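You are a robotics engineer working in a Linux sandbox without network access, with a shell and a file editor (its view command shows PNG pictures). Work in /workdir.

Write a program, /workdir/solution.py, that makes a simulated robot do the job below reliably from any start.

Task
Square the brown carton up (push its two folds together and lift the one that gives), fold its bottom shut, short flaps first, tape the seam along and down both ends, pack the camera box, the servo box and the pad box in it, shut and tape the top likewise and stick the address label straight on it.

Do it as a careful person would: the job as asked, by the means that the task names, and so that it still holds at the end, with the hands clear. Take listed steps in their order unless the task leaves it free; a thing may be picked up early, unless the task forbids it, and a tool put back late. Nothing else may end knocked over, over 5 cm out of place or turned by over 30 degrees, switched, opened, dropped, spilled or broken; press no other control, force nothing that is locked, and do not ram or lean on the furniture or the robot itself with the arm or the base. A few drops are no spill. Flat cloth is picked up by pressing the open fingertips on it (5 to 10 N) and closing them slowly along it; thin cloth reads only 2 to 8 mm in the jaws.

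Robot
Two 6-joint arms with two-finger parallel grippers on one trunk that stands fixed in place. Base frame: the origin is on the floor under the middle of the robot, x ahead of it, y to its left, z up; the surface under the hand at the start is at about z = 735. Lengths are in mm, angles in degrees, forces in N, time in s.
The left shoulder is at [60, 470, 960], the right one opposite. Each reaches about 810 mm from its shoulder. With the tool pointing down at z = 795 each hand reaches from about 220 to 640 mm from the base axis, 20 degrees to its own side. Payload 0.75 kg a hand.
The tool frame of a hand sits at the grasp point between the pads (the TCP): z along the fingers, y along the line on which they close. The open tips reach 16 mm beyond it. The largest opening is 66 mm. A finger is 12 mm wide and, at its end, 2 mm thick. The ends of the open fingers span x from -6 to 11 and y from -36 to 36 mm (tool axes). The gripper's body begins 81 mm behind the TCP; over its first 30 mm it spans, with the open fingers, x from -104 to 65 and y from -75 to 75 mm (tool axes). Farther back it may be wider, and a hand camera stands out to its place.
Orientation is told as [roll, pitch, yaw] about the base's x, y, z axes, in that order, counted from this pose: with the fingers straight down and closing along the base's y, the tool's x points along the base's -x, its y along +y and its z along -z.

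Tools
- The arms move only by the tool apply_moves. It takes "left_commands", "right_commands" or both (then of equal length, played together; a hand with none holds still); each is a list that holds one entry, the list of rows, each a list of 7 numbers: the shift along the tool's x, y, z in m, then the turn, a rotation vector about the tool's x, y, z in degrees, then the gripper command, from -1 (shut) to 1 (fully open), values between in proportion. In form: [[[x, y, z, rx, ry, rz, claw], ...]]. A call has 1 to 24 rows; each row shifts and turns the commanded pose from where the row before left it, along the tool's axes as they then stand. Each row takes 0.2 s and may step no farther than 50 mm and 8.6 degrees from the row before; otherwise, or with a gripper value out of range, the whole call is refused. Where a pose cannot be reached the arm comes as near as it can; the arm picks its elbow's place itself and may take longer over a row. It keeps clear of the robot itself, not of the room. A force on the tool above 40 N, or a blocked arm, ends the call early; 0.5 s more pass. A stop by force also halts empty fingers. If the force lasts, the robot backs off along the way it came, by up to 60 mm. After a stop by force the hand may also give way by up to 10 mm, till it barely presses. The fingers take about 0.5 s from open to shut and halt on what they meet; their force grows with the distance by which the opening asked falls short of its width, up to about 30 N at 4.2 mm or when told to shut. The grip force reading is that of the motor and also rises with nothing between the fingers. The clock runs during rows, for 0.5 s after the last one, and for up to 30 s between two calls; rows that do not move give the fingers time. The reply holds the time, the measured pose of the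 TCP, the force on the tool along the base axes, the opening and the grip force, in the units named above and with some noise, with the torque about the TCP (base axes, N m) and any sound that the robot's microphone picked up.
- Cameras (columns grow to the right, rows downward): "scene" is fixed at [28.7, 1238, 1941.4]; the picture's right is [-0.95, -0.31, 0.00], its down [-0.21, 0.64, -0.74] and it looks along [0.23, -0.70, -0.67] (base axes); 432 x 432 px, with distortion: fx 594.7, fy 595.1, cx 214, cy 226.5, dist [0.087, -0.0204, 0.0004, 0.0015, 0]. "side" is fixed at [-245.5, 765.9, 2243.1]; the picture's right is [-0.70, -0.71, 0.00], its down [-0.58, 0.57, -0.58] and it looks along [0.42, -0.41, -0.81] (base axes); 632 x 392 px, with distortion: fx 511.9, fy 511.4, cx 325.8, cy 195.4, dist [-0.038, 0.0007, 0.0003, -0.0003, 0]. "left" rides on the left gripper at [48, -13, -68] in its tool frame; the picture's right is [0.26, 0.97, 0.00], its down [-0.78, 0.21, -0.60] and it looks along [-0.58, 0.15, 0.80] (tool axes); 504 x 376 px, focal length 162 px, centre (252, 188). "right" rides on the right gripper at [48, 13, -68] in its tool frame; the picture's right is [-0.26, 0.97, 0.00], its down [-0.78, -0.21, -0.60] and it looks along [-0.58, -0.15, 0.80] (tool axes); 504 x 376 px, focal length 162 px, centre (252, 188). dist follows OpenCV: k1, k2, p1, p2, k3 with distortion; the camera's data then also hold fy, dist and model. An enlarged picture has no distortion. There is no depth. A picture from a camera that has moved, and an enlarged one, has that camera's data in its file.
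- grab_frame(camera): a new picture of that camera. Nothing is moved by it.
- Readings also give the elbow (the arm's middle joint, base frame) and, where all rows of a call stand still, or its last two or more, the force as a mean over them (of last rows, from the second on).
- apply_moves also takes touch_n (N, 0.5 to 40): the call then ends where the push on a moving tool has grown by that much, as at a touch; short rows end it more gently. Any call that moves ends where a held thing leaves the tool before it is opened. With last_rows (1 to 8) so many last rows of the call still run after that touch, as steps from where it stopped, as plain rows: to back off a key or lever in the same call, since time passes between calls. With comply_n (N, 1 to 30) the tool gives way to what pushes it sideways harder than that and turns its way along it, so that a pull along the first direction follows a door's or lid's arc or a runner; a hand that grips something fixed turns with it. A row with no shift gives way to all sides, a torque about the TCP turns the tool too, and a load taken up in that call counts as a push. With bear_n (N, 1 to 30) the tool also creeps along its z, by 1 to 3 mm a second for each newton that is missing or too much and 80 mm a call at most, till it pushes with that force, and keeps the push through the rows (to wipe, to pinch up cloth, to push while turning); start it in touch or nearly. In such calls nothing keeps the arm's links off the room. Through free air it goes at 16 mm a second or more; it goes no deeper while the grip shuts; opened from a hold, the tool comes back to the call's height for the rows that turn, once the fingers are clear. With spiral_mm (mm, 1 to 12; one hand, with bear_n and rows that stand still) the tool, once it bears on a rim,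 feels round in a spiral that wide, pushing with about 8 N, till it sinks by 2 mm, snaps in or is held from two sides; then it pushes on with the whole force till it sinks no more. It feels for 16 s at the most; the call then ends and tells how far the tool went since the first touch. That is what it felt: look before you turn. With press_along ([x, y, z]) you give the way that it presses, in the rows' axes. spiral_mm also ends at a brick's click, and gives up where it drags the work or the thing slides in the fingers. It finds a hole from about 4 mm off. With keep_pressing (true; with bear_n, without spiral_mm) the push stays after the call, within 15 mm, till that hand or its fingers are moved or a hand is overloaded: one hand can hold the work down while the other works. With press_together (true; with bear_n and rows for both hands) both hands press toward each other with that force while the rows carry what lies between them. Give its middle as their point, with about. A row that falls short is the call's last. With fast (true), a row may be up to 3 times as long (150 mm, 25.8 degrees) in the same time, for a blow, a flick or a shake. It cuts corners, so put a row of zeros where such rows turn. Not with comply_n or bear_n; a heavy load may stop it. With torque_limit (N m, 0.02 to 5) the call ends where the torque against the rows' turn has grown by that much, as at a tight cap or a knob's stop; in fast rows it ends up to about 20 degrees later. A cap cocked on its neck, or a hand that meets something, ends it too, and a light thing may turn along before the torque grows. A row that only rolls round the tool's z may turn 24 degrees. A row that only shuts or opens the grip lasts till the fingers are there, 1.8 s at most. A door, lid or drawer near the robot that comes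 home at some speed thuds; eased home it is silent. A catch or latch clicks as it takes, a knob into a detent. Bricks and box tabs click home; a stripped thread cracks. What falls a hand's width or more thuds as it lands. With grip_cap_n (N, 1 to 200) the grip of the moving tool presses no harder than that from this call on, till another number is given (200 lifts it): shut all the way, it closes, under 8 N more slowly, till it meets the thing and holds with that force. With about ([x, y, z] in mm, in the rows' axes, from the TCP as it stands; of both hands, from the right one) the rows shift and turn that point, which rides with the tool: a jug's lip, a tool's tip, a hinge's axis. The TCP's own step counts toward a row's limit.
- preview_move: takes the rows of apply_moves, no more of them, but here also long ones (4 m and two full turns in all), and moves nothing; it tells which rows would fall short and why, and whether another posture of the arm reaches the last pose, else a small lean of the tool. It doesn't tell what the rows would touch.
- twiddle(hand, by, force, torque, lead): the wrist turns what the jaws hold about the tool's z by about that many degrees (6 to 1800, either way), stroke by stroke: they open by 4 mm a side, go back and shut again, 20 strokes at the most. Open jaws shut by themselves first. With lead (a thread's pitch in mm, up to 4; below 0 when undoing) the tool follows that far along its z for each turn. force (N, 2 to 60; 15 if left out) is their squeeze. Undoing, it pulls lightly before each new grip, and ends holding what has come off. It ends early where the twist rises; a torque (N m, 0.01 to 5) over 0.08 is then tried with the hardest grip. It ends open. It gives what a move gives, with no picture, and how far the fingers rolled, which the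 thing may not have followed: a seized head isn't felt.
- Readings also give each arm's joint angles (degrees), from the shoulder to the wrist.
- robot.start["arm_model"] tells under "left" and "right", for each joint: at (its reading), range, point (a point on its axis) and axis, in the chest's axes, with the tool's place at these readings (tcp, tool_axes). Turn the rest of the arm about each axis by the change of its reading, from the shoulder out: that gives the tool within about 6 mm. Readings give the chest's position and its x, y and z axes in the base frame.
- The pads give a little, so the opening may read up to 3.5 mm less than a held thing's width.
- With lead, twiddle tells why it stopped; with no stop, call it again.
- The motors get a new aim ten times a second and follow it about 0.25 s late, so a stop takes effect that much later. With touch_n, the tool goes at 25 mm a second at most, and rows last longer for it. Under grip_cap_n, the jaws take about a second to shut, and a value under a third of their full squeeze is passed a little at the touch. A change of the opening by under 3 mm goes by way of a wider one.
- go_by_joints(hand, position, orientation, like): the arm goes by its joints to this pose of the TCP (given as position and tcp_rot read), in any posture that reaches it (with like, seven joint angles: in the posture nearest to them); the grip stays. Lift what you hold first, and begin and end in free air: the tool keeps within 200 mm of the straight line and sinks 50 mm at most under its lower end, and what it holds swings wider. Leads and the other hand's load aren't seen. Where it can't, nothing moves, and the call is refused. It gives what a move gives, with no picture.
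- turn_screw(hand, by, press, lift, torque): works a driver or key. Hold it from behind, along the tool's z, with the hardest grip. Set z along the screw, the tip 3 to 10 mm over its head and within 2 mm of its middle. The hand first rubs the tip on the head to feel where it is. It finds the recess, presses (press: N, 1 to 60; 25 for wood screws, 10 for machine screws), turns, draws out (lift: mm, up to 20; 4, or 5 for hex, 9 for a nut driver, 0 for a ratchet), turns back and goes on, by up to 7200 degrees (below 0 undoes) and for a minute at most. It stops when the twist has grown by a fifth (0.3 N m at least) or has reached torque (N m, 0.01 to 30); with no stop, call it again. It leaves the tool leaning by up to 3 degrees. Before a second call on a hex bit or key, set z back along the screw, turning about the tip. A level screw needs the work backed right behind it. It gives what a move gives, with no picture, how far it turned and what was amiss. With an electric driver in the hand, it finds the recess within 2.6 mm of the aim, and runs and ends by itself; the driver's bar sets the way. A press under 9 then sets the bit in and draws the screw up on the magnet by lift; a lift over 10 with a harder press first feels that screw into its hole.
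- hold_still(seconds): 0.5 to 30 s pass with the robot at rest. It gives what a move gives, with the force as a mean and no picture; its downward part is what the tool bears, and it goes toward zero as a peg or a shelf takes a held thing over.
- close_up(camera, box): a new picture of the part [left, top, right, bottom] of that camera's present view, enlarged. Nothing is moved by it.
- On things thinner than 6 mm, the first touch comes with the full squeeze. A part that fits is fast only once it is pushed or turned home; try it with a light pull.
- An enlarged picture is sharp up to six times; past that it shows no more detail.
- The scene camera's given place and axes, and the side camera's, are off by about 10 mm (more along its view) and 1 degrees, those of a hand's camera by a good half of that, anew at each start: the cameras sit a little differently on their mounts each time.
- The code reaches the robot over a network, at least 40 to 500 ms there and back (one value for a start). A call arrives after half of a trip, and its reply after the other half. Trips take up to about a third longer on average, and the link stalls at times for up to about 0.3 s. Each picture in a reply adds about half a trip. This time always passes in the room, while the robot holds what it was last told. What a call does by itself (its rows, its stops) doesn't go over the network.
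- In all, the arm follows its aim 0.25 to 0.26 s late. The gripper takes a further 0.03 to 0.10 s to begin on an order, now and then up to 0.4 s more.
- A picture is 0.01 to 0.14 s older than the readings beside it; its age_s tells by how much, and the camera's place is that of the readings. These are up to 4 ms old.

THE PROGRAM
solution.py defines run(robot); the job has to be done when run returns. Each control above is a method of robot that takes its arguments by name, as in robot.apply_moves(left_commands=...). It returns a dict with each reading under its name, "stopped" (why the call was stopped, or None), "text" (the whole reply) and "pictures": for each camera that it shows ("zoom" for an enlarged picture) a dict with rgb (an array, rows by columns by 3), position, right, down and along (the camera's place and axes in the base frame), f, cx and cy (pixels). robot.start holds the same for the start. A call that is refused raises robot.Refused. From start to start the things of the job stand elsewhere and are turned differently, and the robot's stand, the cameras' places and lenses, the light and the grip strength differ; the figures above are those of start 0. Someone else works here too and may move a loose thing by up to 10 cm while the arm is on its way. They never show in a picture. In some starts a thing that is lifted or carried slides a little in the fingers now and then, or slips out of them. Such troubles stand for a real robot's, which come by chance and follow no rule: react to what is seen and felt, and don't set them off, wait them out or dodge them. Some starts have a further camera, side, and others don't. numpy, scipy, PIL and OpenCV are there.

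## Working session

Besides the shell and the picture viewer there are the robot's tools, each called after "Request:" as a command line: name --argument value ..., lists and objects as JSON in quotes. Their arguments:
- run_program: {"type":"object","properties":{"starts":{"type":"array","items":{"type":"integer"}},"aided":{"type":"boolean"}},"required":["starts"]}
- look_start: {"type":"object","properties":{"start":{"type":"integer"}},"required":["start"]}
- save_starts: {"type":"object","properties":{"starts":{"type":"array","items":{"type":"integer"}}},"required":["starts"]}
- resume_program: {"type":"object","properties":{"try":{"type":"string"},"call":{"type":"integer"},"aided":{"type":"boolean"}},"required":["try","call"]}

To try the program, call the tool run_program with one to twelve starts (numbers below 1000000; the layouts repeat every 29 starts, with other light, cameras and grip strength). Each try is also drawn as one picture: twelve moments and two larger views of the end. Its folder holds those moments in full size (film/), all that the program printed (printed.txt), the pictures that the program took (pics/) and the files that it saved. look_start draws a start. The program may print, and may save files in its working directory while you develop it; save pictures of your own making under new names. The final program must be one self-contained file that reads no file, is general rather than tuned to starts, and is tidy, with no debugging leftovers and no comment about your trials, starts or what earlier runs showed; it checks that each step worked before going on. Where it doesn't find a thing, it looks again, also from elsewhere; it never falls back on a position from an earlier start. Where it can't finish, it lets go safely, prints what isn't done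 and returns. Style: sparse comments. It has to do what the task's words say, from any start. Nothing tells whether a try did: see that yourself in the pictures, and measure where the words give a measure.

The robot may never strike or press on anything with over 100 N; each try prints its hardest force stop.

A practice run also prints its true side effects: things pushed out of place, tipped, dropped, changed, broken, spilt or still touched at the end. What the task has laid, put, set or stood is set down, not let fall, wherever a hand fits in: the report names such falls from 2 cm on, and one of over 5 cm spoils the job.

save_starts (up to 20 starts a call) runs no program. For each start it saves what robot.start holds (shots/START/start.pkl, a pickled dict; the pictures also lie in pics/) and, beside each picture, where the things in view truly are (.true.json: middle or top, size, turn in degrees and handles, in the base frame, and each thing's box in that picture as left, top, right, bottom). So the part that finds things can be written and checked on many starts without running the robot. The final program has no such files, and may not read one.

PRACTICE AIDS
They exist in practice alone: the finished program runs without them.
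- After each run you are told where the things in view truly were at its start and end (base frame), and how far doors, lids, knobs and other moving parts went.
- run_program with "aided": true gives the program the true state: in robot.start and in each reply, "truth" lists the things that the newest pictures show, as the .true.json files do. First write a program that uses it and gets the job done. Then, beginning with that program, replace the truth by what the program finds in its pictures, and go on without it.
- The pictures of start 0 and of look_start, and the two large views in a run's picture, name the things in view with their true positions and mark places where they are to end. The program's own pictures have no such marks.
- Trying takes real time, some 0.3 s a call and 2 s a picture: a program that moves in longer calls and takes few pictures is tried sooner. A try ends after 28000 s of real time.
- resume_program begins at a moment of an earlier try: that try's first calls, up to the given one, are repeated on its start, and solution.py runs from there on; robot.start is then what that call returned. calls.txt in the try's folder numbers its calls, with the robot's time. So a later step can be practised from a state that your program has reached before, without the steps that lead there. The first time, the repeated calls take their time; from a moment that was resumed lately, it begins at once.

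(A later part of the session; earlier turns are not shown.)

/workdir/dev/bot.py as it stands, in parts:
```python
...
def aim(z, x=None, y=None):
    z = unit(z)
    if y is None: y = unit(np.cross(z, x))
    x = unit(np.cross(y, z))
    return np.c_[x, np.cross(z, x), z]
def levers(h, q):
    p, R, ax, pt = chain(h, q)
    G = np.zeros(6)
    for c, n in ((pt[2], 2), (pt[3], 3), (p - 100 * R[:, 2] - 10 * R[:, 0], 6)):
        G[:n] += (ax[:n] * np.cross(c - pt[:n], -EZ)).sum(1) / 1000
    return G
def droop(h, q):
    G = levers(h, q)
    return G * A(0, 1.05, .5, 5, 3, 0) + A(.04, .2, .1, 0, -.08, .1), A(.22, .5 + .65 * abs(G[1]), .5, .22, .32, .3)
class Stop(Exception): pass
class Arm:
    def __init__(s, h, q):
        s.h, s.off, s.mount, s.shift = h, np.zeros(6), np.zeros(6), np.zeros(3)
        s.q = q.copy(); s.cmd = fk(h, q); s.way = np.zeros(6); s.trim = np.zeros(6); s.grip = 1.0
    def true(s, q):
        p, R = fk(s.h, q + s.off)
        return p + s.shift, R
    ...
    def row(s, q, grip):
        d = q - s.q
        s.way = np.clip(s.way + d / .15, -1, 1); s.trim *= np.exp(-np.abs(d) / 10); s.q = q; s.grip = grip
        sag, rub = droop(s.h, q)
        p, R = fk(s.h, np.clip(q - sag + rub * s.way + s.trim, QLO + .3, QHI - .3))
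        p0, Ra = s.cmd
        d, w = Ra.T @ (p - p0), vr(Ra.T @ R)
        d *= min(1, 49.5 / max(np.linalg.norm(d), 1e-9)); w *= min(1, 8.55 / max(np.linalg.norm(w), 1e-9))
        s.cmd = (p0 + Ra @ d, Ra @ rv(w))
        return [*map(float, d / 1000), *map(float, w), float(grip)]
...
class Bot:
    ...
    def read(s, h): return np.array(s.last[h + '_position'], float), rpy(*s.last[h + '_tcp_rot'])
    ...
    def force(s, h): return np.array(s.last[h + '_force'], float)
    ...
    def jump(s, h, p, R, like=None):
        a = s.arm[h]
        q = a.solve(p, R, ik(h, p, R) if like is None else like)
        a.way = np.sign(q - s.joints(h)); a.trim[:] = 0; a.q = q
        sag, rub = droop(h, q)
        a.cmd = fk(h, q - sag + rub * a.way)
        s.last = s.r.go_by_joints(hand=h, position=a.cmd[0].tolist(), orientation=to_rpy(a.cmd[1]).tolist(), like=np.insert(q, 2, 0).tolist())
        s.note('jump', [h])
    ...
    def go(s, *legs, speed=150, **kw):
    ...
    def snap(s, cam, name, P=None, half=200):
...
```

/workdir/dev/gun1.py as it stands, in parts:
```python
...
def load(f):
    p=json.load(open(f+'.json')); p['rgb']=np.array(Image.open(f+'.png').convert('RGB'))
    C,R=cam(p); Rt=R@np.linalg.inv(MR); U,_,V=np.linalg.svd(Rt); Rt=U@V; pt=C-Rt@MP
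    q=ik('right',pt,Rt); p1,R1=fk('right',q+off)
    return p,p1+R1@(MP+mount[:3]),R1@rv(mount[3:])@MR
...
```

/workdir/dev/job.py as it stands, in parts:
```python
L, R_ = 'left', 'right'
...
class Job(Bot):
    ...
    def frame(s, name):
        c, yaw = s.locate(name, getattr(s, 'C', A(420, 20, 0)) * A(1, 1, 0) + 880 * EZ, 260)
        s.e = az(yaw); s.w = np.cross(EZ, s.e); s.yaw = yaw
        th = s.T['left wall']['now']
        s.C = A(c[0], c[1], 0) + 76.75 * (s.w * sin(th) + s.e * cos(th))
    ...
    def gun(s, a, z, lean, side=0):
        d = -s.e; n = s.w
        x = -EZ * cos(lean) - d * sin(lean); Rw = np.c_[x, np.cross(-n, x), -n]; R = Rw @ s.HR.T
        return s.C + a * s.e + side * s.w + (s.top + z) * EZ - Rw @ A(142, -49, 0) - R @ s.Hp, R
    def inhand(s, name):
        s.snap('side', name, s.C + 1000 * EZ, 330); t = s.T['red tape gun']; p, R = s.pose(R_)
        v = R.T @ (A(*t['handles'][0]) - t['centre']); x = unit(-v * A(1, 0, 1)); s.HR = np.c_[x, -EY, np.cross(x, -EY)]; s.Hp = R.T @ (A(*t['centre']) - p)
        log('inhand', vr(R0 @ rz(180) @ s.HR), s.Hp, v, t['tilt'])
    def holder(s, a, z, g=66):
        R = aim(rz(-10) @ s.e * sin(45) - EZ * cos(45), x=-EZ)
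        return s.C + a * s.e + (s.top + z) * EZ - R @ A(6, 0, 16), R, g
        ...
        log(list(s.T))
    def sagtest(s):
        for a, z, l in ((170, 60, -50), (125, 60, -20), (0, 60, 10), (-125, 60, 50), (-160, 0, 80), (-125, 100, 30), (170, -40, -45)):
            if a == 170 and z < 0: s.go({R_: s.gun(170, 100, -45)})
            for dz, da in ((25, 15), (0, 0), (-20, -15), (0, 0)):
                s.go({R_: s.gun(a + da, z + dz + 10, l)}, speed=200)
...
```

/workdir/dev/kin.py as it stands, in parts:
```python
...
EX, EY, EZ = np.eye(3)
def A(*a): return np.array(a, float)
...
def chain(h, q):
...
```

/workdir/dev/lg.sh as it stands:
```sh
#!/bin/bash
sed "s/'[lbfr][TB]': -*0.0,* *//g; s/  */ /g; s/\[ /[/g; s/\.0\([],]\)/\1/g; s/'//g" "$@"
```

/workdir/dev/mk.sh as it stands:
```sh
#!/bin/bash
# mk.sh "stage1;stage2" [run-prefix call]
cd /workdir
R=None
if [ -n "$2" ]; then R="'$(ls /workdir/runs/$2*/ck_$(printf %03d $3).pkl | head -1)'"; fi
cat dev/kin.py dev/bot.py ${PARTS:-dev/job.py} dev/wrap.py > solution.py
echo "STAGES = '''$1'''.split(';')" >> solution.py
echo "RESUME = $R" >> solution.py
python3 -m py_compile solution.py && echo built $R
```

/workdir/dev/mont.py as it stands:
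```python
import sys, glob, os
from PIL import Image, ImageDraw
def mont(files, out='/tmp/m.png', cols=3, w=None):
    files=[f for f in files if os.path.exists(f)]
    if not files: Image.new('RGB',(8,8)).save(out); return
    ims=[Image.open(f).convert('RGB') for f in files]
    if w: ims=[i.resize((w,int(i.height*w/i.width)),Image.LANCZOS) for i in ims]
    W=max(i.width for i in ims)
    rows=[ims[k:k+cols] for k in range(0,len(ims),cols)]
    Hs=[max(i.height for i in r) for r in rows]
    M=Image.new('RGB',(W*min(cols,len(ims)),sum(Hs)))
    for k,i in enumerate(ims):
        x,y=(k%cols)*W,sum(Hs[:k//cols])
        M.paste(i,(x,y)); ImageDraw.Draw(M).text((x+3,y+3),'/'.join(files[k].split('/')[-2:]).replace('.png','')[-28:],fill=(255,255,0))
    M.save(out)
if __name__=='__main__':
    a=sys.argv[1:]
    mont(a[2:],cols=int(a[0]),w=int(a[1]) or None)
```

```bash
cd /workdir; ls runs/00[2-6]*/ runs/008*/ | head -120; cat shots/0/pics/000_side.true.json | python3 -c "
import json,sys
for t in json.load(sys.stdin): print({k:v for k,v in t.items() if k!='box'})" | cut -c1-330
```

```text
runs/002_start0/:
calls.txt
carton_scene.png
film
film.png
gun_scene.png
gun_side.png
pics
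printed.txt
sheet_right.png
sheet_scene.png
sheet_side.png
solution.py

runs/003_start0/:
calls.txt
film
film.png
pics
printed.txt
r1.png
r1z.png
r2.png
r2z.png
r3.png
r3z.png
r4.png
r4z.png
s1.png
s2.png
s3.png
s4.png
solution.py

runs/004_start0/:
calls.txt
film
film.png
log.txt
pics
printed.txt
r1.png
r2.png
r3.png
r4.png
r5.png
r6.png
solution.py

runs/005_start0/:
calls.txt
film
film.png
log.txt
pics
printed.txt
solution.py

runs/006_start0/:
calls.txt
film
film.png
log.txt
pics
printed.txt
solution.py

runs/008_start0/:
calls.txt
film
film.png
g1.png
g2.png
g3.png
g4.png
log.txt
pics
printed.txt
s0.png
s1.png
s2.png
s3.png
s4.png
s5.png
s6.png
s7.png
s8.png
solution.pyTraceback (most recent call last):
  File "<string>", line 3, in <module>
    for t in json.load(sys.stdin): print({k:v for k,v in t.items() if k!='box'})
                                                         ^^^^^^^
AttributeError: 'str' object has no attribute 'items'
```

```bash
cd /workdir; python3 dev/mont.py 3 500 runs/036_start0/p[1-7].png; ls dev/../pics | head
```

```text
(no output)
```

View /tmp/m.png

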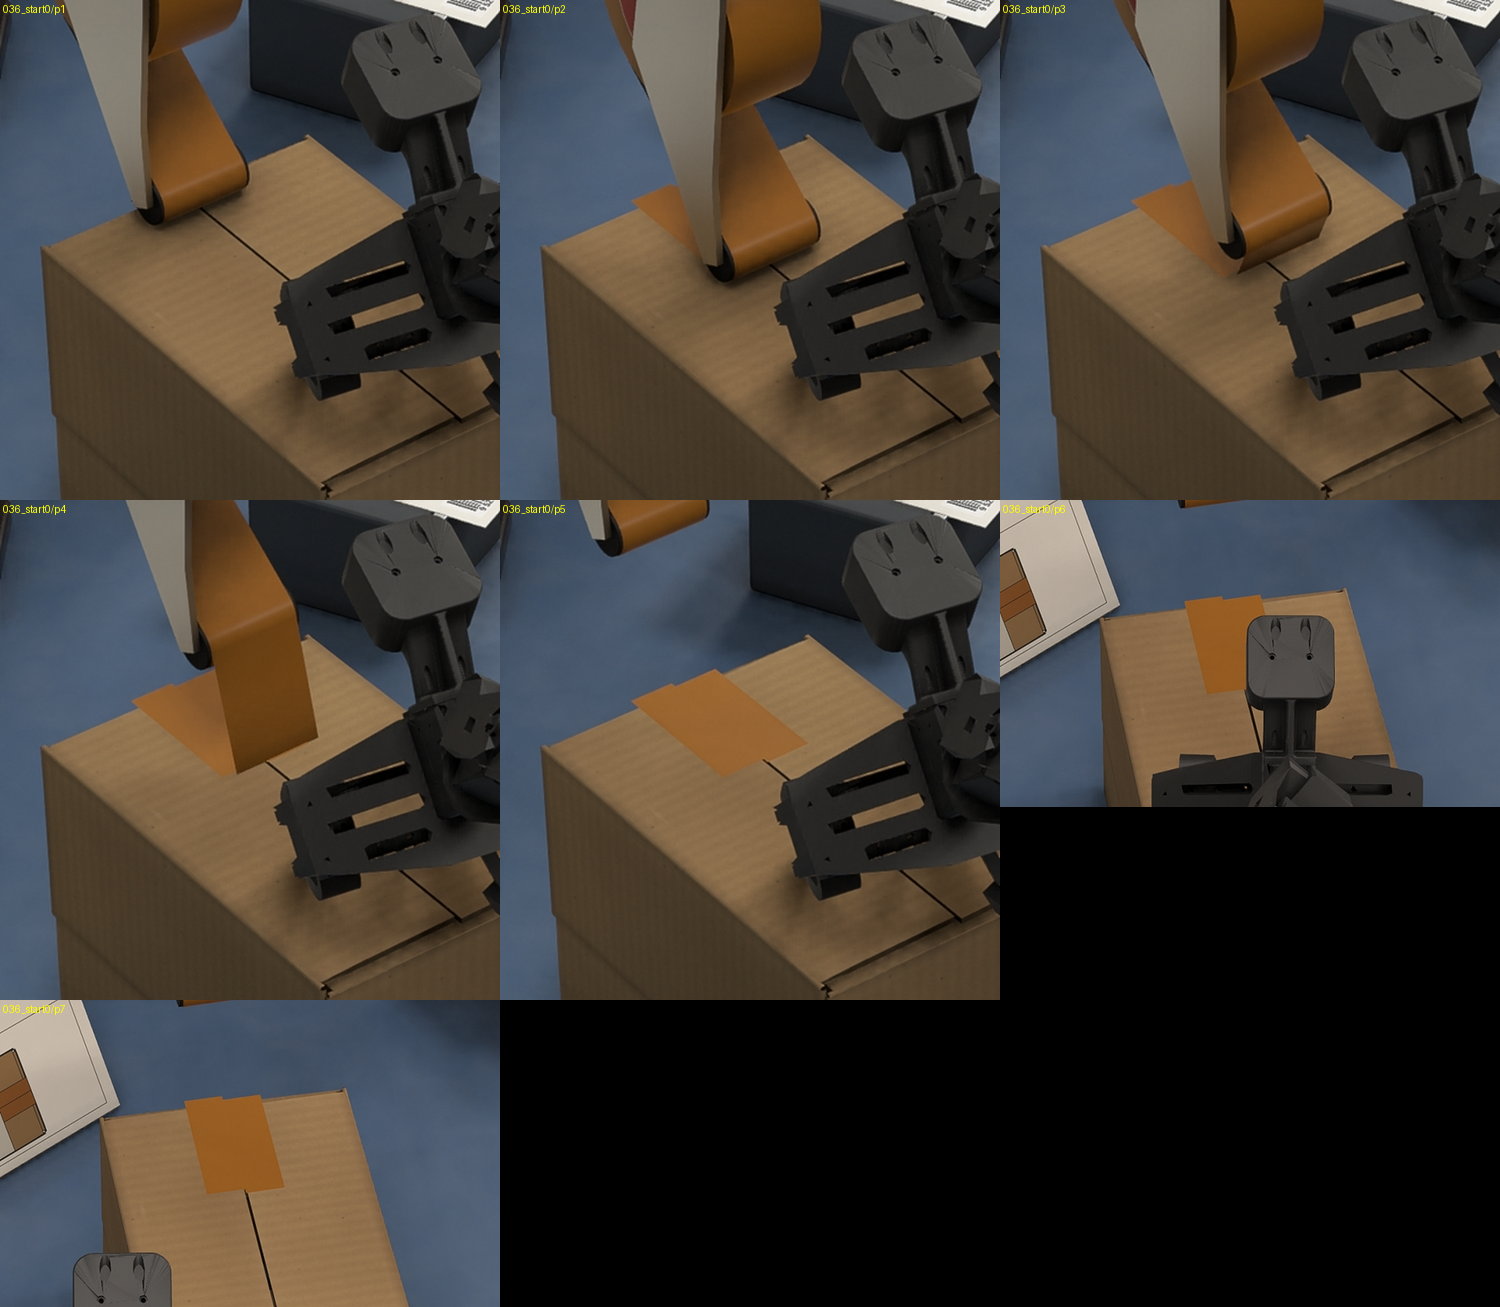

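```bash
cd /workdir; python3 dev/mont.py 2 700 runs/002_start0/sheet_side.png runs/002_start0/sheet_right.png runs/002_start0/gun_side.png runs/002_start0/gun_scene.png; python3 -c "
import json
d=json.load(open('shots/0/pics/000_side.true.json'))
print(d.keys() if isinstance(d,dict) else 0)
for k,v in d.items():
    if isinstance(v,list):
        for t in v: print(str(t)[:420])
    else: print(k,str(v)[:600])
"; cat runs/036_start0/printed.txt | head -30; dev/lg.sh runs/036_start0/log.txt | cut -c1-200
```

```text
dict_keys(['time_s', 'things'])
time_s 0.0
{'name': 'brown carton', 'centre': [361.0, 96.0, 737.0], 'size': [220.0, 101.0, 4.0], 'yaw': -94.0, 'tilt': 0, 'foot_top_z': [735.0, 738.0]}
{'name': 'camera box', 'centre': [613.0, 236.0, 752.0], 'size': [90.0, 52.0, 34.0], 'yaw': 89.0, 'tilt': 0, 'foot_top_z': [735.0, 769.0], 'box': [250, 210, 270, 226]}
{'name': 'brown carton inside', 'top': [317.0, 99.0, 813.0], 'size': [208.0, 138.0], 'yaw': -94.0}
{'name': 'servo box', 'centre': [523.0, 282.0, 755.0], 'size': [75.0, 45.0, 40.0], 'yaw': -104.0, 'tilt': 0, 'foot_top_z': [735.0, 775.0], 'box': [255, 227, 281, 252]}
{'name': 'pad box', 'centre': [439.0, 391.0, 751.0], 'size': [65.0, 42.0, 32.0], 'yaw': 6.0, 'tilt': 0, 'foot_top_z': [735.0, 767.0], 'box': [249, 264, 272, 288]}
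{'name': 'address label', 'centre': [498.0, -450.0, 810.0], 'size': [76.0, 100.0, 0.0], 'yaw': -100.0, 'tilt': 0, 'foot_top_z': [809.0, 811.0]}
{'name': 'ball of twine', 'centre': [435.0, 520.0, 770.0], 'size': [73.0, 73.0, 70.0], 'yaw': -90.0, 'tilt': 0, 'foot_top_z': [735.0, 805.0], 'box': [216, 287, 242, 315]}
{'name': 'brown carton back bottom flap', 'centre': [261.0, -47.0, 746.0], 'handles': [[229.0, -80.0, 746.0]], 'moves': 'turns', 'axis': [-0.08, -1.0, 0.0], 'pivot': [299.0, -50.0, 746.0], 'now': 0.0, 'shut_open': [90.0, 0.0], 'box': [360, 205, 419, 253]}
{'name': 'brown carton back wall', 'centre': [350.0, -54.0, 746.0], 'moves': 'turns', 'axis': [-1.0, 0.08, 0.0], 'pivot': [341.0, -163.0, 744.0], 'now': 178.0, 'shut_open': [90.0, 0.0], 'box': [339, 187, 405, 240]}
{'name': 'brown carton left wall', 'centre': [364.0, 131.0, 743.0], 'moves': 'turns', 'axis': [-1.0, 0.08, 0.0], 'pivot': [358.0, 56.0, 744.0], 'now': 2.0, 'shut_open': [90.0, 0.0], 'box': [308, 221, 359, 260]}
{'name': 'brown carton left top flap', 'centre': [449.0, 124.0, 743.0], 'handles': [[479.0, 122.0, 743.0]], 'moves': 'turns', 'axis': [0.08, 1.0, -0.03], 'pivot': [411.0, 127.0, 743.0], 'now': 0.0, 'shut_open': [90.0, 0.0], 'box': [300, 208, 339, 246]}
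{'name': 'brown carton back top flap', 'centre': [438.0, -61.0, 746.0], 'handles': [[468.0, -63.0, 746.0]], 'moves': 'turns', 'axis': [0.08, 1.0, 0.0], 'pivot': [400.0, -58.0, 746.0], 'now': 0.0, 'shut_open': [90.0, 0.0], 'box': [326, 175, 384, 220]}
{'name': 'brown carton front bottom flap', 'centre': [273.0, 103.0, 737.0], 'handles': [[246.0, 141.0, 737.0]], 'moves': 'turns', 'axis': [0.08, 1.0, 0.0], 'pivot': [311.0, 100.0, 737.0], 'now': 0.0, 'shut_open': [90.0, 0.0], 'box': [338, 240, 388, 281]}
{'name': 'brown carton left bottom flap', 'centre': [279.0, 137.0, 743.0], 'handles': [[248.0, 116.0, 744.0]], 'moves': 'turns', 'axis': [-0.08, -1.0, 0.03], 'pivot': [318.0, 134.0, 743.0], 'now': 0.0, 'shut_open': [90.0, 0.0], 'box': [330, 239, 373, 280]}
{'name': 'brown carton front top flap', 'centre': [450.0, 89.0, 737.0], 'handles': [[480.0, 86.0, 737.0]], 'moves': 'turns', 'axis': [-0.08, -1.0, 0.0], 'pivot': [412.0, 92.0, 737.0], 'now': 0.0, 'shut_open': [90.0, 0.0], 'box': [299, 207, 339, 227]}
{'name': 'red tape gun', 'centre': [433.0, -275.0, 764.0], 'size': [307.0, 125.0, 58.0], 'yaw': -5.0, 'tilt': 0, 'foot_top_z': [735.0, 793.0], 'handles': [[338.0, -284.0, 764.0]], 'box': [373, 135, 430, 188]}
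===== tape2 call 82
148 move r [513.4 -63.4 1152.4] err [2.9 3. -12. ] [-0.6 1.4 -0.2] F [5.3 4.7 -4.2] op 21.8 
 truth p0 ([383, -70, 861], -35, 90) {lB: 89.5, fB: 84.6, bB: 86.9, lw: 88.7, bw: 91.3, rB: 89.6, rw: 88.7, fT: 1.4}
inhand [-0. 1.6 0. ] [33.2 -17.8 -3.1] [-93.3 17.7 -2.6] 86
151 move r [512.9 -62.4 1126.2] err [0.4 2. -8. ] [-0.5 1.1 -0. ] F [0.5 0.7 -1.9] op 21.8 
152 move r [512.9 -62.4 1116.2] err [-0.3 1.1 -7.7] [-0.5 1. -0. ] F [0.8 0.6 -1.1] op 21.8 
153 move r [512.9 -62.4 1111.2] err [0.3 1.3 -6.2] [-0.2 0.9 -0.3] F [0.5 1.3 -0.2] op 21.8 
154 move r [512.9 -62.4 1106.2] err [-0.4 0.3 -3. ] [-0. 0.7 -0.3] F [0.2 0.2 1.7] op 21.8 
 SAID 89 [heard: rip]
155 move r [512.9 -62.4 1101.2] err [-1.1 -0. 1.7] [0.4 0.3 -0.3] F [-0.4 1. 3.5] op 21.8 
 truth p1 ([383, -70, 861], -35, 90) {lB: 90, fB: 90.3, bB: 90.3, lw: 88.7, bw: 91.3, rB: 90, rw: 88.7, fT: 1.3}
 SAID 91 [heard: rip]
157 move r [496.6 -51. 1101.2] err [2.4 -1.3 1.6] [-0.1 -0.3 -0.3] F [4.5 3.8 0.5] op 21.8 
 SAID 92 [heard: rip]
159 move r [480.2 -39.5 1101.2] err [-0. -1.2 1.6] [0.1 -0.3 -0.3] F [5.3 2.9 -1.5] op 21.8 
 SAID 93 [heard: rip]
160 move r [463.8 -28. 1101.2] err [0.1 -0.6 1.6] [-0.1 -0.3 -0.3] F [4.2 3.1 0. ] op 21.8 
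 truth p2 ([383, -70, 861], -35, 90) {lB: 90, fB: 90.3, bB: 90.3, lw: 88.7, bw: 91.3, rB: 90, rw: 88.7, fT: 1.3}
162 move r [463.8 -28. 1131.2] err [0.4 2.9 -13.2] [-1.2 1.6 0. ] F [0.4 0.7 -7.6] op 21.8 
 truth p3 ([383, -70, 861], -35, 90) {lB: 90, fB: 90.3, bB: 90.3, lw: 88.7, bw: 91.3, rB: 90, rw: 88.7, fT: 1.3}
165 move r [480.2 -39.5 1171.2] err [3.1 1.8 -14.7] [-0.9 1.4 -0.2] F [0.4 0.4 -6.3] op 21.8 
 truth p4 ([383, -70, 861], -35, 90) {lB: 90, fB: 90.3, bB: 90.3, lw: 88.7, bw: 91.3, rB: 90, rw: 88.7, fT: 1.3}
 SAID 99 [heard: snap]
168 move r [537.5 -79.6 1191.2] err [2.2 0.9 -9.3] [-0.3 1.1 0. ] F [-5.6 -3.6 -5.4] op 21.8 
 truth p5 ([383, -70, 861], -35, 90) {lB: 90, fB: 90.3, bB: 90.3, lw: 88.7, bw: 91.3, rB: 90, rw: 88.7, fT: 1.3}
 truth p6 ([383, -70, 861], -35, 90) {lB: 90, fB: 90.3, bB: 90.3, lw: 88.7, bw: 91.3, rB: 90, rw: 88.7, fT: 1.3}
172 move l [386.6 22.7 998.9] err [-1.2 -1.1 0.7] [-0.1 -0.2 -0.1] F [-0.9 0.1 -2.5] op 65.9 
174 move l [330. 200. 1030.] err [0.3 1.2 -0.3] [-0. 0.2 -0.1] F [2. -3.3 0. ] op 65.9 
 truth p7 ([383, -70, 861], -35, 90) {lB: 90, lw: 88.7, bB: 90.3, bw: 91.3, fB: 90.3, rB: 90, rw: 88.7, }
[brown carton, camera box, inside, servo box, pad box, address label, right wall, right bottom flap, right top flap, back wall, front bottom flap, front top flap, back bottom flap, back top flap, left
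===== done tape2 call 104
```

View /tmp/m.png

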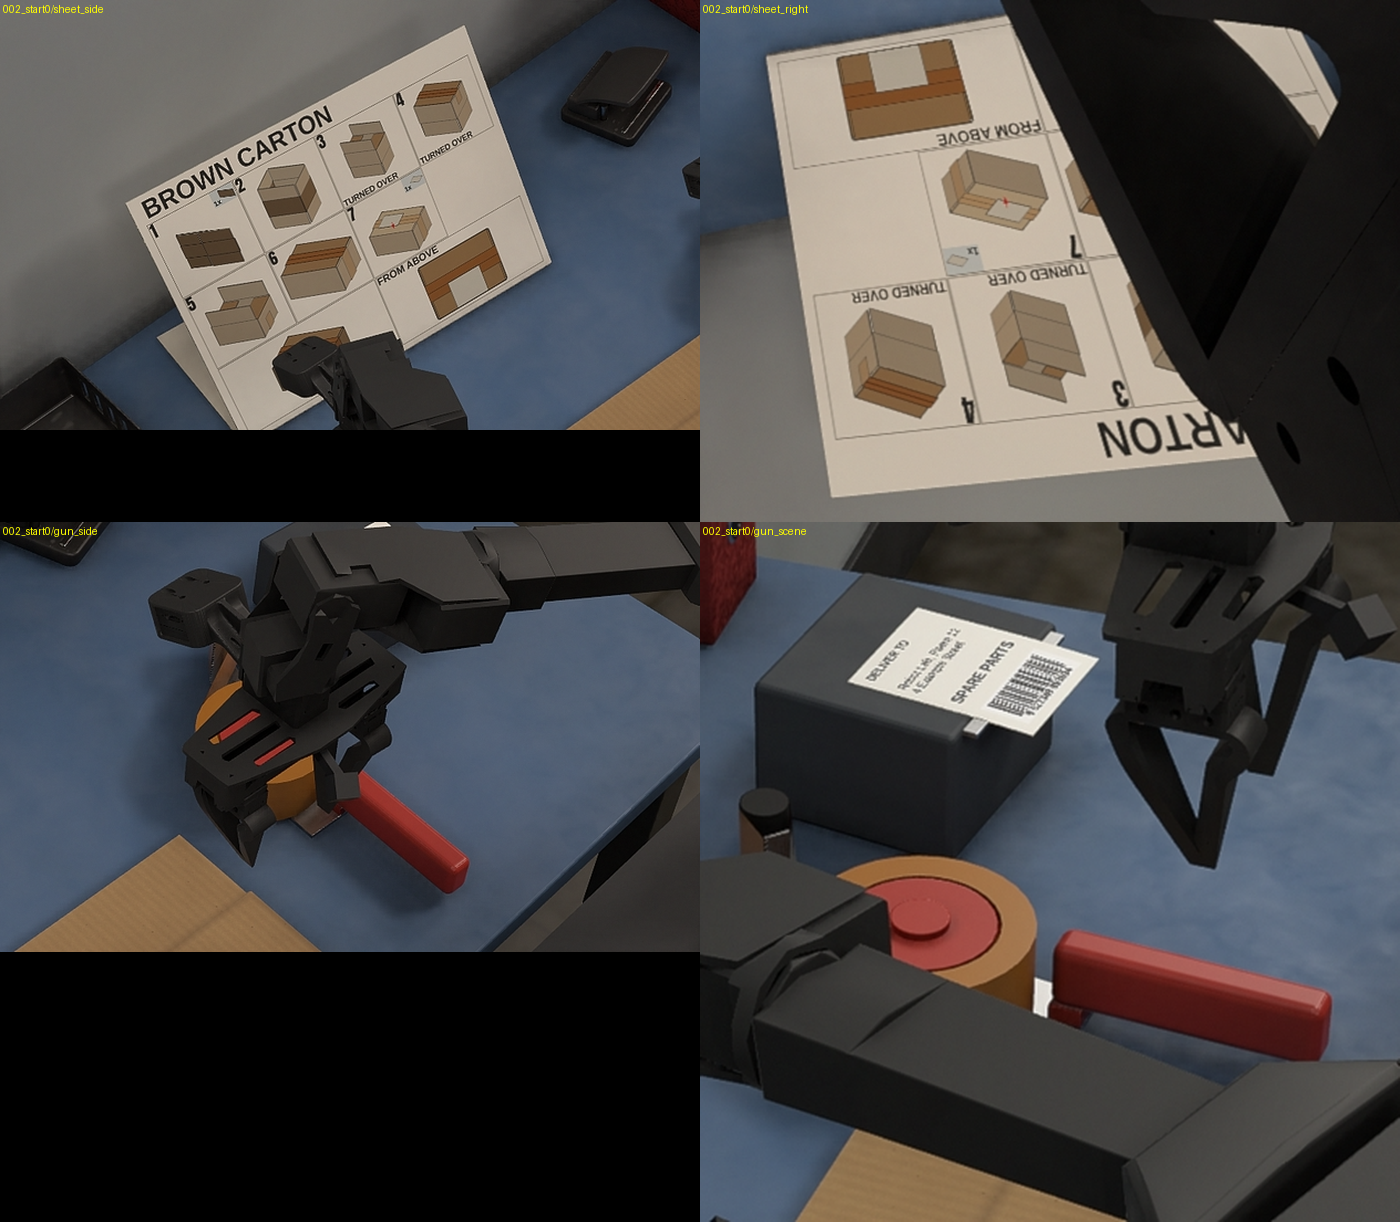

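```bash
cd /workdir; cat dev/fitk.py; ls runs/*/rec.txt | xargs wc -l; cat > dev/fitk2.py <<'E'
exec(open('/workdir/dev/kin.py').read()); exec(open('/workdir/dev/bot.py').read())
import sys,glob
np.set_printoptions(precision=2)
rows=[]
for f in sys.argv[1:]:
    bad={}
    for l in open(f):
        t=l.split(); h=t[0]; v=np.array(t[3:],float)
        if t[1]=='jump': bad[h]=False
        if t[2]=='1': bad[h]=True
        if bad.get(h): continue
        cmd,q,goal,way,F,M=v[:6],v[6:12],v[12:18],v[18:24],v[24:27],v[27:30]
        p,R,ax,pt=chain(h,q)
        tau=(ax*(np.cross(p-pt,F)/1000+M)).sum(1)
        rows.append((h,f,cmd,q,goal,way,tau,levers(h,q),F))
print(len(rows))
for j in range(6):
    y=np.array([r[3][j]-r[2][j] for r in rows]); X=np.array([[r[6][j],r[5][j],r[7][j],1] for r in rows])
    ok=np.abs(y)<20
    for it in range(3):
        c=np.linalg.lstsq(X[ok],y[ok],rcond=None)[0]; res=y-X@c; ok=np.abs(res)<3*res[ok].std()
    print(j,c,'rms',res[ok].std(),'tau range',X[:,0].min(),X[:,0].max(),'n',ok.sum())
E
python3 dev/fitk2.py $(ls runs/*/rec.txt)
```

```text
import sys, glob
exec(open('/workdir/dev/kin.py').read()); exec(open('/workdir/dev/bot.py').read())
np.set_printoptions(precision=2)
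rows=[l.split() for f in sys.argv[1:] for l in open(f)]
def parse(r):
    v=np.array(r[3:],float); return r[0],v[:6],v[6:12],v[12:18],v[18:24],v[24:27],v[27:30]
E=[];T=[];W=[];Fs=[]
for r in rows:
    h,qc,q,qg,way,F,M=parse(r)
    if h!='right': continue
    p,R,ax,pt=chain(h,q); c=p+R@A(50,0,0)
    E.append(q-qg); T.append((ax*np.cross((c-pt)/1000,-EZ)).sum(1)); W.append(way); Fs.append(F)
E,T,W=map(np.array,(E,T,W)); print('meanF',np.mean(Fs,0))
for j in range(6):
    X=np.c_[T[:,j],W[:,j],np.ones(len(E))]; c=np.linalg.lstsq(X,E[:,j],rcond=None)[0]
    print(j,c,'res',np.std(E[:,j]-X@c).round(2),'lever',T[:,j].min().round(2),T[:,j].max().round(2),'mean',E[:,j].mean().round(2))
for r in rows:
    h,qc,q,qg,way,F,M=parse(r)
    if h!='left': continue
    p,R,ax,pt=chain(h,q); tau=(ax*(np.cross((p-pt)/1000,F)+M)).sum(1)
    print((p-fk(h,qg)[0]).round(0),F,q-qc,tau)
   14 runs/036_start0/rec.txt
   59 runs/037_start0/rec.txt
   73 total
30
0 [ 0.04 -0.05  0.    0.05] rms 0.17766437853320494 tau range -2.4961705704540726 1.6418226806081755 n 30
1 [ 0.27 -0.88  1.17  0.06] rms 0.23019515230796714 tau range -11.29099433863884 6.292665557995768 n 28
2 [ 0.04 -0.48  1.17 -0.25] rms 0.1840523024794225 tau range -1.306460061534906 6.107296230517387 n 30
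3 [ 0.66 -0.    4.99 -0.04] rms 0.46747695821447877 tau range -1.014030848465279 0.1804365511789955 n 29
4 [ 0.12 -0.28  4.35  0.04] rms 0.21988390741675504 tau range -1.047470834053538 2.5961243672519134 n 30
5 [ 4.06 -0.09 30.91  0.02] rms 0.44968847957601527 tau range -0.18251360597333352 0.18219620502998335 n 29
```

```bash
cd /workdir; cat >> dev/job.py <<'E'
    def presstest2(s):
        for h, P, t in ((L, A(330, 300, 735), A(.3, -.5, -1)), (L, A(560, 420, 735), A(.9, 0, -1)), (L, A(340, 440, 735), A(0, -.6, -1)), (R_, A(340, -420, 735), A(0, 0, -1))):
            R = aim(t, x=-EX)
            k = lambda z, d=0, x=0: {h: (P + z * EZ + d * EY + x * EX - R @ A(0, 0, 16), R, 0)}
            s.jump(h, *k(150)[h][:2]); s.go(k(20))
            z = 6
            while s.force(h)[2] < 22 and z > -40 and not s.last['stopped']:
                z -= 3; s.go(k(z), speed=30)
            for d, x in ((8, 0), (16, 0), (24, 0), (0, 0), (-8, 0), (-16, 0), (0, 0), (0, 8), (0, 16), (0, 0), (0, -8), (0, -16)):
                if s.last['stopped']: break
                s.go(k(z, d, x), speed=30)
            for zz in (z * .6, z * .3, 0, 6, 150): s.go(k(zz), speed=60)
E
dev/mk.sh "presstest2" && python3 dev/dry.py
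```

```text
built None
   1.  -0.2] op 65.9   
27 move l [341.9 306.9 706.8] err [-0.  0. -0.] [ 0.  0. -0.] F [ 0.   1.  -0.2] op 65.9   
28 move l [325.9 306.9 706.8] err [ 0. -0.  0.] [ 0.  0. -0.] F [ 0.   1.  -0.2] op 65.9   
29 move l [317.9 306.9 706.8] err [ 0. -0.  0.] [-0. -0. -0.] F [ 0.   1.  -0.2] op 65.9   
Traceback (most recent call last):
  File "<string>", line 433, in run
  File "<string>", line 1, in <module>
  File "<string>", line 406, in presstest2
  File "<string>", line 177, in go
  File "<string>", line 142, in play
  File "<string>", line 86, in solve
Stop: left hand cannot reach [313.9 306.9 706.8] [-27.4 -13.4   6.8] [  19.9   33.4 -213.5  145.3   29.9 -117.8]
```

Request:
run_program --starts '[0]'

```text
start 0: the program ran to its end; ended at 26 s after 20 calls; force stops 1, the hardest at 41 N; side effects: pk pads is still touched; picture: runs/038_start0/film.png
truly, at the start (base frame, mm): brown carton middle [361.0, 96.0, 737.0], turned -94.0 degrees; camera box middle [613.0, 236.0, 752.0], turned 89.0 degrees; brown carton inside top [317.0, 99.0, 813.0], turned -94.0 degrees; servo box middle [523.0, 282.0, 755.0], turned -104.0 degrees; pad box middle [439.0, 391.0, 751.0], turned 6.0 degrees; address label middle [498.0, -450.0, 810.0], turned -100.0 degrees; ball of twine middle [435.0, 520.0, 770.0], turned -90.0 degrees; brown carton back bottom flap middle [261.0, -47.0, 746.0], turned to 0.0 degrees (shut 90.0, open 0.0); brown carton back wall middle [350.0, -54.0, 746.0], turned to 178.0 degrees (shut 90.0, open 0.0); brown carton left wall middle [364.0, 131.0, 743.0], turned to 2.0 degrees (shut 90.0, open 0.0); brown carton left top flap middle [449.0, 124.0, 743.0], turned to 0.0 degrees (shut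 90.0, open 0.0); brown carton back top flap middle [438.0, -61.0, 746.0], turned to 0.0 degrees (shut 90.0, open 0.0); brown carton front bottom flap middle [273.0, 103.0, 737.0], turned to 0.0 degrees (shut 90.0, open 0.0); brown carton left bottom flap middle [279.0, 137.0, 743.0], turned to 0.0 degrees (shut 90.0, open 0.0); brown carton front top flap middle [450.0, 89.0, 737.0], turned to 0.0 degrees (shut 90.0, open 0.0); red tape gun middle [433.0, -275.0, 764.0], turned -5.0 degrees
truly, at the end (base frame, mm): brown carton middle [361.0, 96.0, 737.0], turned -94.0 degrees; camera box middle [613.0, 236.0, 752.0], turned 89.0 degrees; brown carton inside top [317.0, 99.0, 813.0], turned -94.0 degrees; servo box middle [523.0, 282.0, 755.0], turned -104.0 degrees; pad box middle [448.0, 391.0, 755.0], turned 6.0 degrees; address label middle [498.0, -450.0, 810.0], turned -100.0 degrees; ball of twine middle [435.0, 520.0, 770.0], turned -90.0 degrees; letter tray middle [748.0, 500.0, 767.0], turned -90.0 degrees; brown carton back bottom flap middle [261.0, -47.0, 746.0], turned to 0.0 degrees (shut 90.0, open 0.0); brown carton back wall middle [350.0, -54.0, 746.0], turned to 178.0 degrees (shut 90.0, open 0.0); brown carton left top flap middle [449.0, 124.0, 743.0], turned to 0.0 degrees (shut 90.0, open 0.0); brown carton back top flap middle [438.0, -61.0, 746.0], turned to 0.0 degrees (shut 90.0, open 0.0); brown carton front bottom flap middle [273.0, 103.0, 737.0], turned to 0.0 degrees (shut 90.0, open 0.0); brown carton front top flap middle [450.0, 89.0, 737.0], turned to 0.0 degrees (shut 90.0, open 0.0); brown carton left wall middle [364.0, 131.0, 743.0], turned to 2.0 degrees (shut 90.0, open 0.0); brown carton left bottom flap middle [279.0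, 137.0, 743.0], turned to 0.0 degrees (shut 90.0, open 0.0)
truly, parts that move: brown carton back bottom flap turns from 90 (shut) to 0 (open) degrees: 0 at the start, 0 to 0 on the way, 0 at the end; brown carton back wall turns from 90 (shut) to 0 (open) degrees: 178 at the start, 178 to 178 on the way, 178 at the end; brown carton left wall turns from 90 (shut) to 0 (open) degrees: 2 at the start, 2 to 2 on the way, 2 at the end; brown carton left top flap turns from 90 (shut) to 0 (open) degrees: 0 at the start, 0 to 0 on the way, 0 at the end; brown carton back top flap turns from 90 (shut) to 0 (open) degrees: 0 at the start, 0 to 0 on the way, 0 at the end; brown carton front bottom flap turns from 90 (shut) to 0 (open) degrees: 0 at the start, 0 to 0 on the way, 0 at the end; brown carton left bottom flap turns from 90 (shut) to 0 (open) degrees: 0 at the start, 0 to 0 on the way, 0 at the end; brown carton front top flap turns from 90 (shut) to 0 (open) degrees: 0 at the start, 0 to 0 on the way, 0 at the end
```

```bash
cd /workdir; dev/lg.sh runs/038_start0/log.txt | cut -c1-150 | head -64; python3 dev/fitk2.py runs/038*/rec.txt
```

```text
===== presstest2 call 0
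2 jump l [325.9 306.9 898.8] err [0.4 0.6 0.4] [-0.1 0.1 -0.2] F [3.1 -0.8 -1.3] op 65.9 
4 move l [325.9 306.9 768.8] err [1.1 -0.6 0.6] [-0.1 0.1 -0.1] F [-1.9 1.5 1.8] op 0.0 
5 move l [325.9 306.9 751.8] err [1.7 -0.8 1.4] [-0.4 -0.2 -0.2] F [-6. 3.3 8.7] op 0.0 
6 move l [325.9 306.9 748.8] err [2. -0.9 4. ] [-0.4 -0.7 -0.6] F [-20.8 12.9 30.7] op 0.0 
 SAID 5 [stops so far: 1, the hardest at 41 N, stopped in row 1 (left hand): the force on the tool passed its limit at 41 N (the readings are from aft
7 move l [325.9 314.9 748.8] err [2.4 -10.8 6.7] [-0.8 -0.9 -0.6] F [-0.7 0.8 1.2] op 0.0 stopped in row 1 (left hand): the force on the tool passed i
 SAID 6 [stops so far: 1, the hardest at 41 N]
8 move l [325.9 306.9 748.8] err [2.9 -1.4 4.3] [-0.4 -1.2 -0.5] F [-10.9 4.2 20. ] op 0.0 
 SAID 7 [stops so far: 1, the hardest at 41 N]
8 move l [325.9 306.9 748.8] err [2.8 -1.3 4.2] [-0.4 -1.3 -0.5] F [-8.4 3.6 21.1] op 0.0 
 SAID 8 [stops so far: 1, the hardest at 41 N]
9 move l [325.9 306.9 748.8] err [2.8 -1.2 4.2] [-0.4 -1.3 -0.4] F [-7.9 3.4 22. ] op 0.0 
 SAID 9 [stops so far: 1, the hardest at 41 N]
10 move l [325.9 306.9 754.8] err [0.5 1.1 0.6] [0.1 -0.4 -0.1] F [2.7 -1.3 -3.9] op 0.0 
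 SAID 10 [stops so far: 1, the hardest at 41 N]
14 move l [325.9 306.9 898.8] err [2.2 0.4 1.1] [0.2 -0.3 0.2] F [-0.2 -0.1 -3.3] op 0.0 
 SAID 11 [stops so far: 1, the hardest at 41 N]
16 jump l [549.3 420. 896.9] err [0.3 0.2 0.2] [-0.5 -0. 0.2] F [-4. 0.8 0.7] op 0.0 
 SAID 12 [stops so far: 1, the hardest at 41 N]
18 move l [549.3 420. 766.9] err [0.4 1.6 0.5] [-0.2 -0.1 0.4] F [-3.3 -0.3 2.3] op 0.0 
 SAID 13 [stops so far: 1, the hardest at 41 N]
19 move l [549.3 420. 749.9] err [2.1 1.1 2.2] [-0.1 -0.3 -0.1] F [-4.1 0.7 4.7] op 0.0 
 SAID 14 [stops so far: 1, the hardest at 41 N]
20 move l [549.3 420. 746.9] err [5.4 1.4 6.3] [-0.2 -1. -0. ] F [-3. 1.8 9.4] op 0.0 
 SAID 15 [stops so far: 1, the hardest at 41 N]
21 move l [549.3 420. 743.9] err [7.2 1.4 9.6] [-0.2 -1.4 0.1] F [-4.1 1.2 13.1] op 0.0 
 SAID 16 [stops so far: 1, the hardest at 41 N]
22 move l [549.3 420. 740.9] err [9. 1.5 12.9] [-0.5 -1.9 0.2] F [-4.8 1.9 18.3] op 0.0 
 SAID 17 [stops so far: 1, the hardest at 41 N]
23 move l [549.3 420. 737.9] err [9.6 2.3 16.1] [-0.3 -2. 0.4] F [-6. 2. 19.6] op 0.0 
 SAID 18 [stops so far: 1, the hardest at 41 N]
24 move l [549.3 420. 734.9] err [11.9 2.2 20.1] [-0.3 -2.7 0.4] F [-6. 3.7 20.9] op 0.0 
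 SAID 19 [stops so far: 1, the hardest at 41 N]
25 move l [549.3 420. 731.9] err [13.8 2.6 23.6] [-0.4 -3. 0.3] F [-7.6 3.3 25.1] op 0.0 
 SAID 20 [stops so far: 1, the hardest at 41 N]
26 move l [549.3 428. 731.9] err [13.7 -5.2 23.8] [-1.3 -3.4 0.6] F [-0.7 -2.7 25.6] op 0.0 
Traceback (most recent call last):
 File "solution.py", line 433, in run
 try: eval(job. + name + ( if ( in name else ()))
 ~~~~^^^^^^^^^^^^^^^^^^^^^^^^^^^^^^^^^^^^^^^^^^^^^^^
 File "<string>", line 1, in <module>
 File "solution.py", line 406, in presstest2
 s.go(k(z, d, x), speed=30)
 ~~~~^^^^^^^^^^^^^^^^^^^^^^
 File "solution.py", line 177, in go
 return s.play(tracks, **kw)
 ~~~~~~^^^^^^^^^^^^^^
 File "solution.py", line 142, in play
 q = a.solve(p, R, q); Q[h].append((q, g))
 File "solution.py", line 86, in solve
 raise Stop(f{s.h} hand cannot reach {p} {to_rpy(R)} {q})
<run_path>.Stop: left hand cannot reach [549.3 436. 731.9] [0. -42. 0.] [4.6 39.2 117. -165.7 18.3 173.7]

14
0 [ 0.33 -0.04  0.    0.04] rms 0.11987894787327301 tau range -1.3972611513647848 1.1523670828326893 n 14
1 [ 0.24 -0.82  0.46  0.56] rms 0.20498689863391428 tau range -10.253500050181245 0.2812649468595637 n 14
2 [ 0.08 -0.44  1.38 -0.46] rms 0.09707436347031409 tau range -4.337006558216919 7.214769131535256 n 14
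3 [  0.22  -0.82 -54.29  -0.69] rms 0.7314545368932485 tau range -1.028912358388045 0.10351097895397382 n 14
4 [ 0.05 -0.69 -4.05 -0.02] rms 0.19979356362899583 tau range -0.3969979694646918 0.8050379370567478 n 14
5 [    6.34   -14.61 -6672.33    17.27] rms 0.4055316281876671 tau range -0.05091457655350595 0.3197661369323831 n 14
```

```bash
cd /workdir; python3 - <<'E'
import re
s=open('dev/bot.py').read()
s=s.replace('''def droop(h, q):
    G = levers(h, q)
    return G * A(0, 1.05, .5, 5, 3, 0) + A(.04, .2, .1, 0, -.08, .1), A(.22, .5 + .65 * abs(G[1]), .5, .22, .32, .3)''','''GIVE = A(.3, .3, .12, .6, .3, 4.5)
def droop(h, q, load=None):
    G = levers(h, q); T = np.zeros(6)
    if load is not None:
        p, R, ax, pt = chain(h, q)
        T = (ax * np.cross(p + R @ load[1] - pt, -EZ * load[0])).sum(1) / 1000
    return G * A(0, 1.05, .5, 5, 3, 0) + A(.04, .2, .1, 0, -.08, .1) + GIVE * T, A(.22, .5 + .65 * abs(G[1]) + .08 * abs(T[1]), .5, .22, .32, .3)''')
s=s.replace("s.trim = np.zeros(6); s.grip = 1.0","s.trim = np.zeros(6); s.grip = 1.0; s.load = None")
s=s.replace("sag, rub = droop(s.h, q)","sag, rub = droop(s.h, q, s.load)").replace("sag, rub = droop(h, q)\n        a.cmd","sag, rub = droop(h, q, a.load)\n        a.cmd")
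open('dev/bot.py','w').write(s)
s=open('dev/job.py').read()
s=s[:s.index('    def sagtest')]
s+='''    def tape3(s):
        s.arm[R_].load = (4.2, A(60, 0, 0))
        G = lambda a, z, l: {R_: s.gun(a, z, l)}
        P = s.C + 90 * s.e + s.top * EZ
        s.go({L: s.holder(-45, -22)}, speed=30); s.frame('q0')
        s.go(G(170, 50, -25), G(165, 10, -50), G(150, -40, -50)); s.inhand('p0'); s.go(G(140, -40, -50), speed=50)
        for a in (130, 125, 121, 117, 113): s.go(G(a, -40, -50), speed=25)
        s.inhand('p1')
        for z in (-30, -20, -10): s.go(G(115, z, -50), speed=25)
        s.inhand('p2')
        s.go(G(115, 0, -45), G(113, 4, -30), G(106, 4, -15), speed=25); s.snap('scene', 'p3', P, 150)
        s.go(G(90, 3, 0), G(60, 3, 10), speed=30); s.snap('scene', 'p4', P, 150); s.snap('side', 'p5', P, 150)
'''
open('dev/job.py','w').write(s)
E
dev/mk.sh "tape3" 035 82 && python3 dev/dry.py | tail -12 | cut -c1-160
```

```text
built '/workdir/runs/035_start0/ck_082.pkl'
===== tape3 call 82
===== done tape3 call 100
```

Request:
resume_program --try "035_start0" --call 82 --aided true

```text
start 0: the program ran to its end; ended at 178 s after 21 calls; force stops 0; side effects: carton back bottom is still touched; carton front bottom is still touched; pk gun is still touched; picture: runs/039_start0/film.png
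truly, at the start (base frame, mm): brown carton middle [361.0, 96.0, 737.0], turned -94.0 degrees; camera box middle [613.0, 236.0, 752.0], turned 89.0 degrees; brown carton inside top [317.0, 99.0, 813.0], turned -94.0 degrees; servo box middle [523.0, 282.0, 755.0], turned -104.0 degrees; pad box middle [439.0, 391.0, 751.0], turned 6.0 degrees; address label middle [498.0, -450.0, 810.0], turned -100.0 degrees; ball of twine middle [435.0, 520.0, 770.0], turned -90.0 degrees; brown carton back bottom flap middle [261.0, -47.0, 746.0], turned to 0.0 degrees (shut 90.0, open 0.0); brown carton back wall middle [350.0, -54.0, 746.0], turned to 178.0 degrees (shut 90.0, open 0.0); brown carton left wall middle [364.0, 131.0, 743.0], turned to 2.0 degrees (shut 90.0, open 0.0); brown carton left top flap middle [449.0, 124.0, 743.0], turned to 0.0 degrees (shut 90.0, open 0.0); brown carton back top flap middle [438.0, -61.0, 746.0], turned to 0.0 degrees (shut 90.0, open 0.0); brown carton front bottom flap middle [273.0, 103.0, 737.0], turned to 0.0 degrees (shut 90.0, open 0.0); brown carton left bottom flap middle [279.0, 137.0, 743.0], turned to 0.0 degrees (shut 90.0, open 0.0); brown carton front top flap middle [450.0, 89.0, 737.0], turned to 0.0 degrees (shut 90.0, open 0.0); red tape gun middle [433.0, -275.0, 764.0], turned -5.0 degrees
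truly, at the end (base frame, mm): brown carton middle [383.0, -69.0, 861.0], turned -35.0 degrees; camera box middle [613.0, 236.0, 752.0], turned 89.0 degrees; brown carton inside top [426.0, -6.0, 906.0], turned -35.0 degrees; servo box middle [523.0, 282.0, 755.0], turned -104.0 degrees; pad box middle [439.0, 391.0, 751.0], turned 6.0 degrees; address label middle [498.0, -450.0, 810.0], turned -100.0 degrees; brown carton left bottom flap middle [367.0, 35.0, 909.0], turned to 89.2 degrees (shut 90.0, open 0.0); brown carton front bottom flap middle [404.0, -38.0, 919.0], turned to 79.5 degrees (shut 90.0, open 0.0); red tape gun middle [499.0, -60.0, 1087.0], turned -22.0 degrees; brown carton back bottom flap middle [451.0, 25.0, 916.0], turned to 83.6 degrees (shut 90.0, open 0.0); brown carton left wall middle [336.0, 58.0, 861.0], turned to 88.9 degrees (shut 90.0, open 0.0); brown carton right bottom flap middle [488.0, -48.0, 909.0], turned to 89.4 degrees (shut 90.0, open 0.0); brown carton back wall middle [473.0, 56.0, 861.0], turned to 91.1 degrees (shut 90.0, open 0.0); brown carton right wall middle [519.0, -70.0, 861.0], turned to 88.9 degrees (shut 90.0, open 0.0); brown carton left top flap middle [336.0, 58.0, 777.0], turned to -0.0 degrees (shut 90.0, open 0.0); brown carton back top flap middle [472.0, 56.0, 773.0], turned to 0.0 degrees (shut 90.0, open 0.0)
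truly, parts that move: brown carton back bottom flap turns from 90 (shut) to 0 (open) degrees: 0 at the start, 0 to 90.3 on the way, 83.6 at the end; brown carton back wall turns from 90 (shut) to 0 (open) degrees: 178 at the start, 91.1 to 178 on the way, 91.1 at the end; brown carton left wall turns from 90 (shut) to 0 (open) degrees: 2 at the start, 2 to 88.9 on the way, 88.9 at the end; brown carton left top flap turns from 90 (shut) to 0 (open) degrees: 0 at the start, 0 to 0 on the way, -0 at the end; brown carton back top flap turns from 90 (shut) to 0 (open) degrees: 0 at the start, 0 to 0 on the way, 0 at the end; brown carton front bottom flap turns from 90 (shut) to 0 (open) degrees: 0 at the start, 0 to 89.3 on the way, 79.5 at the end; brown carton left bottom flap turns from 90 (shut) to 0 (open) degrees: 0 at the start, 0 to 90 on the way, 89.2 at the end; brown carton front top flap turns from 90 (shut) to 0 (open) degrees: 0 at the start, 0 to 1.4 on the way, 1.2 at the end
```

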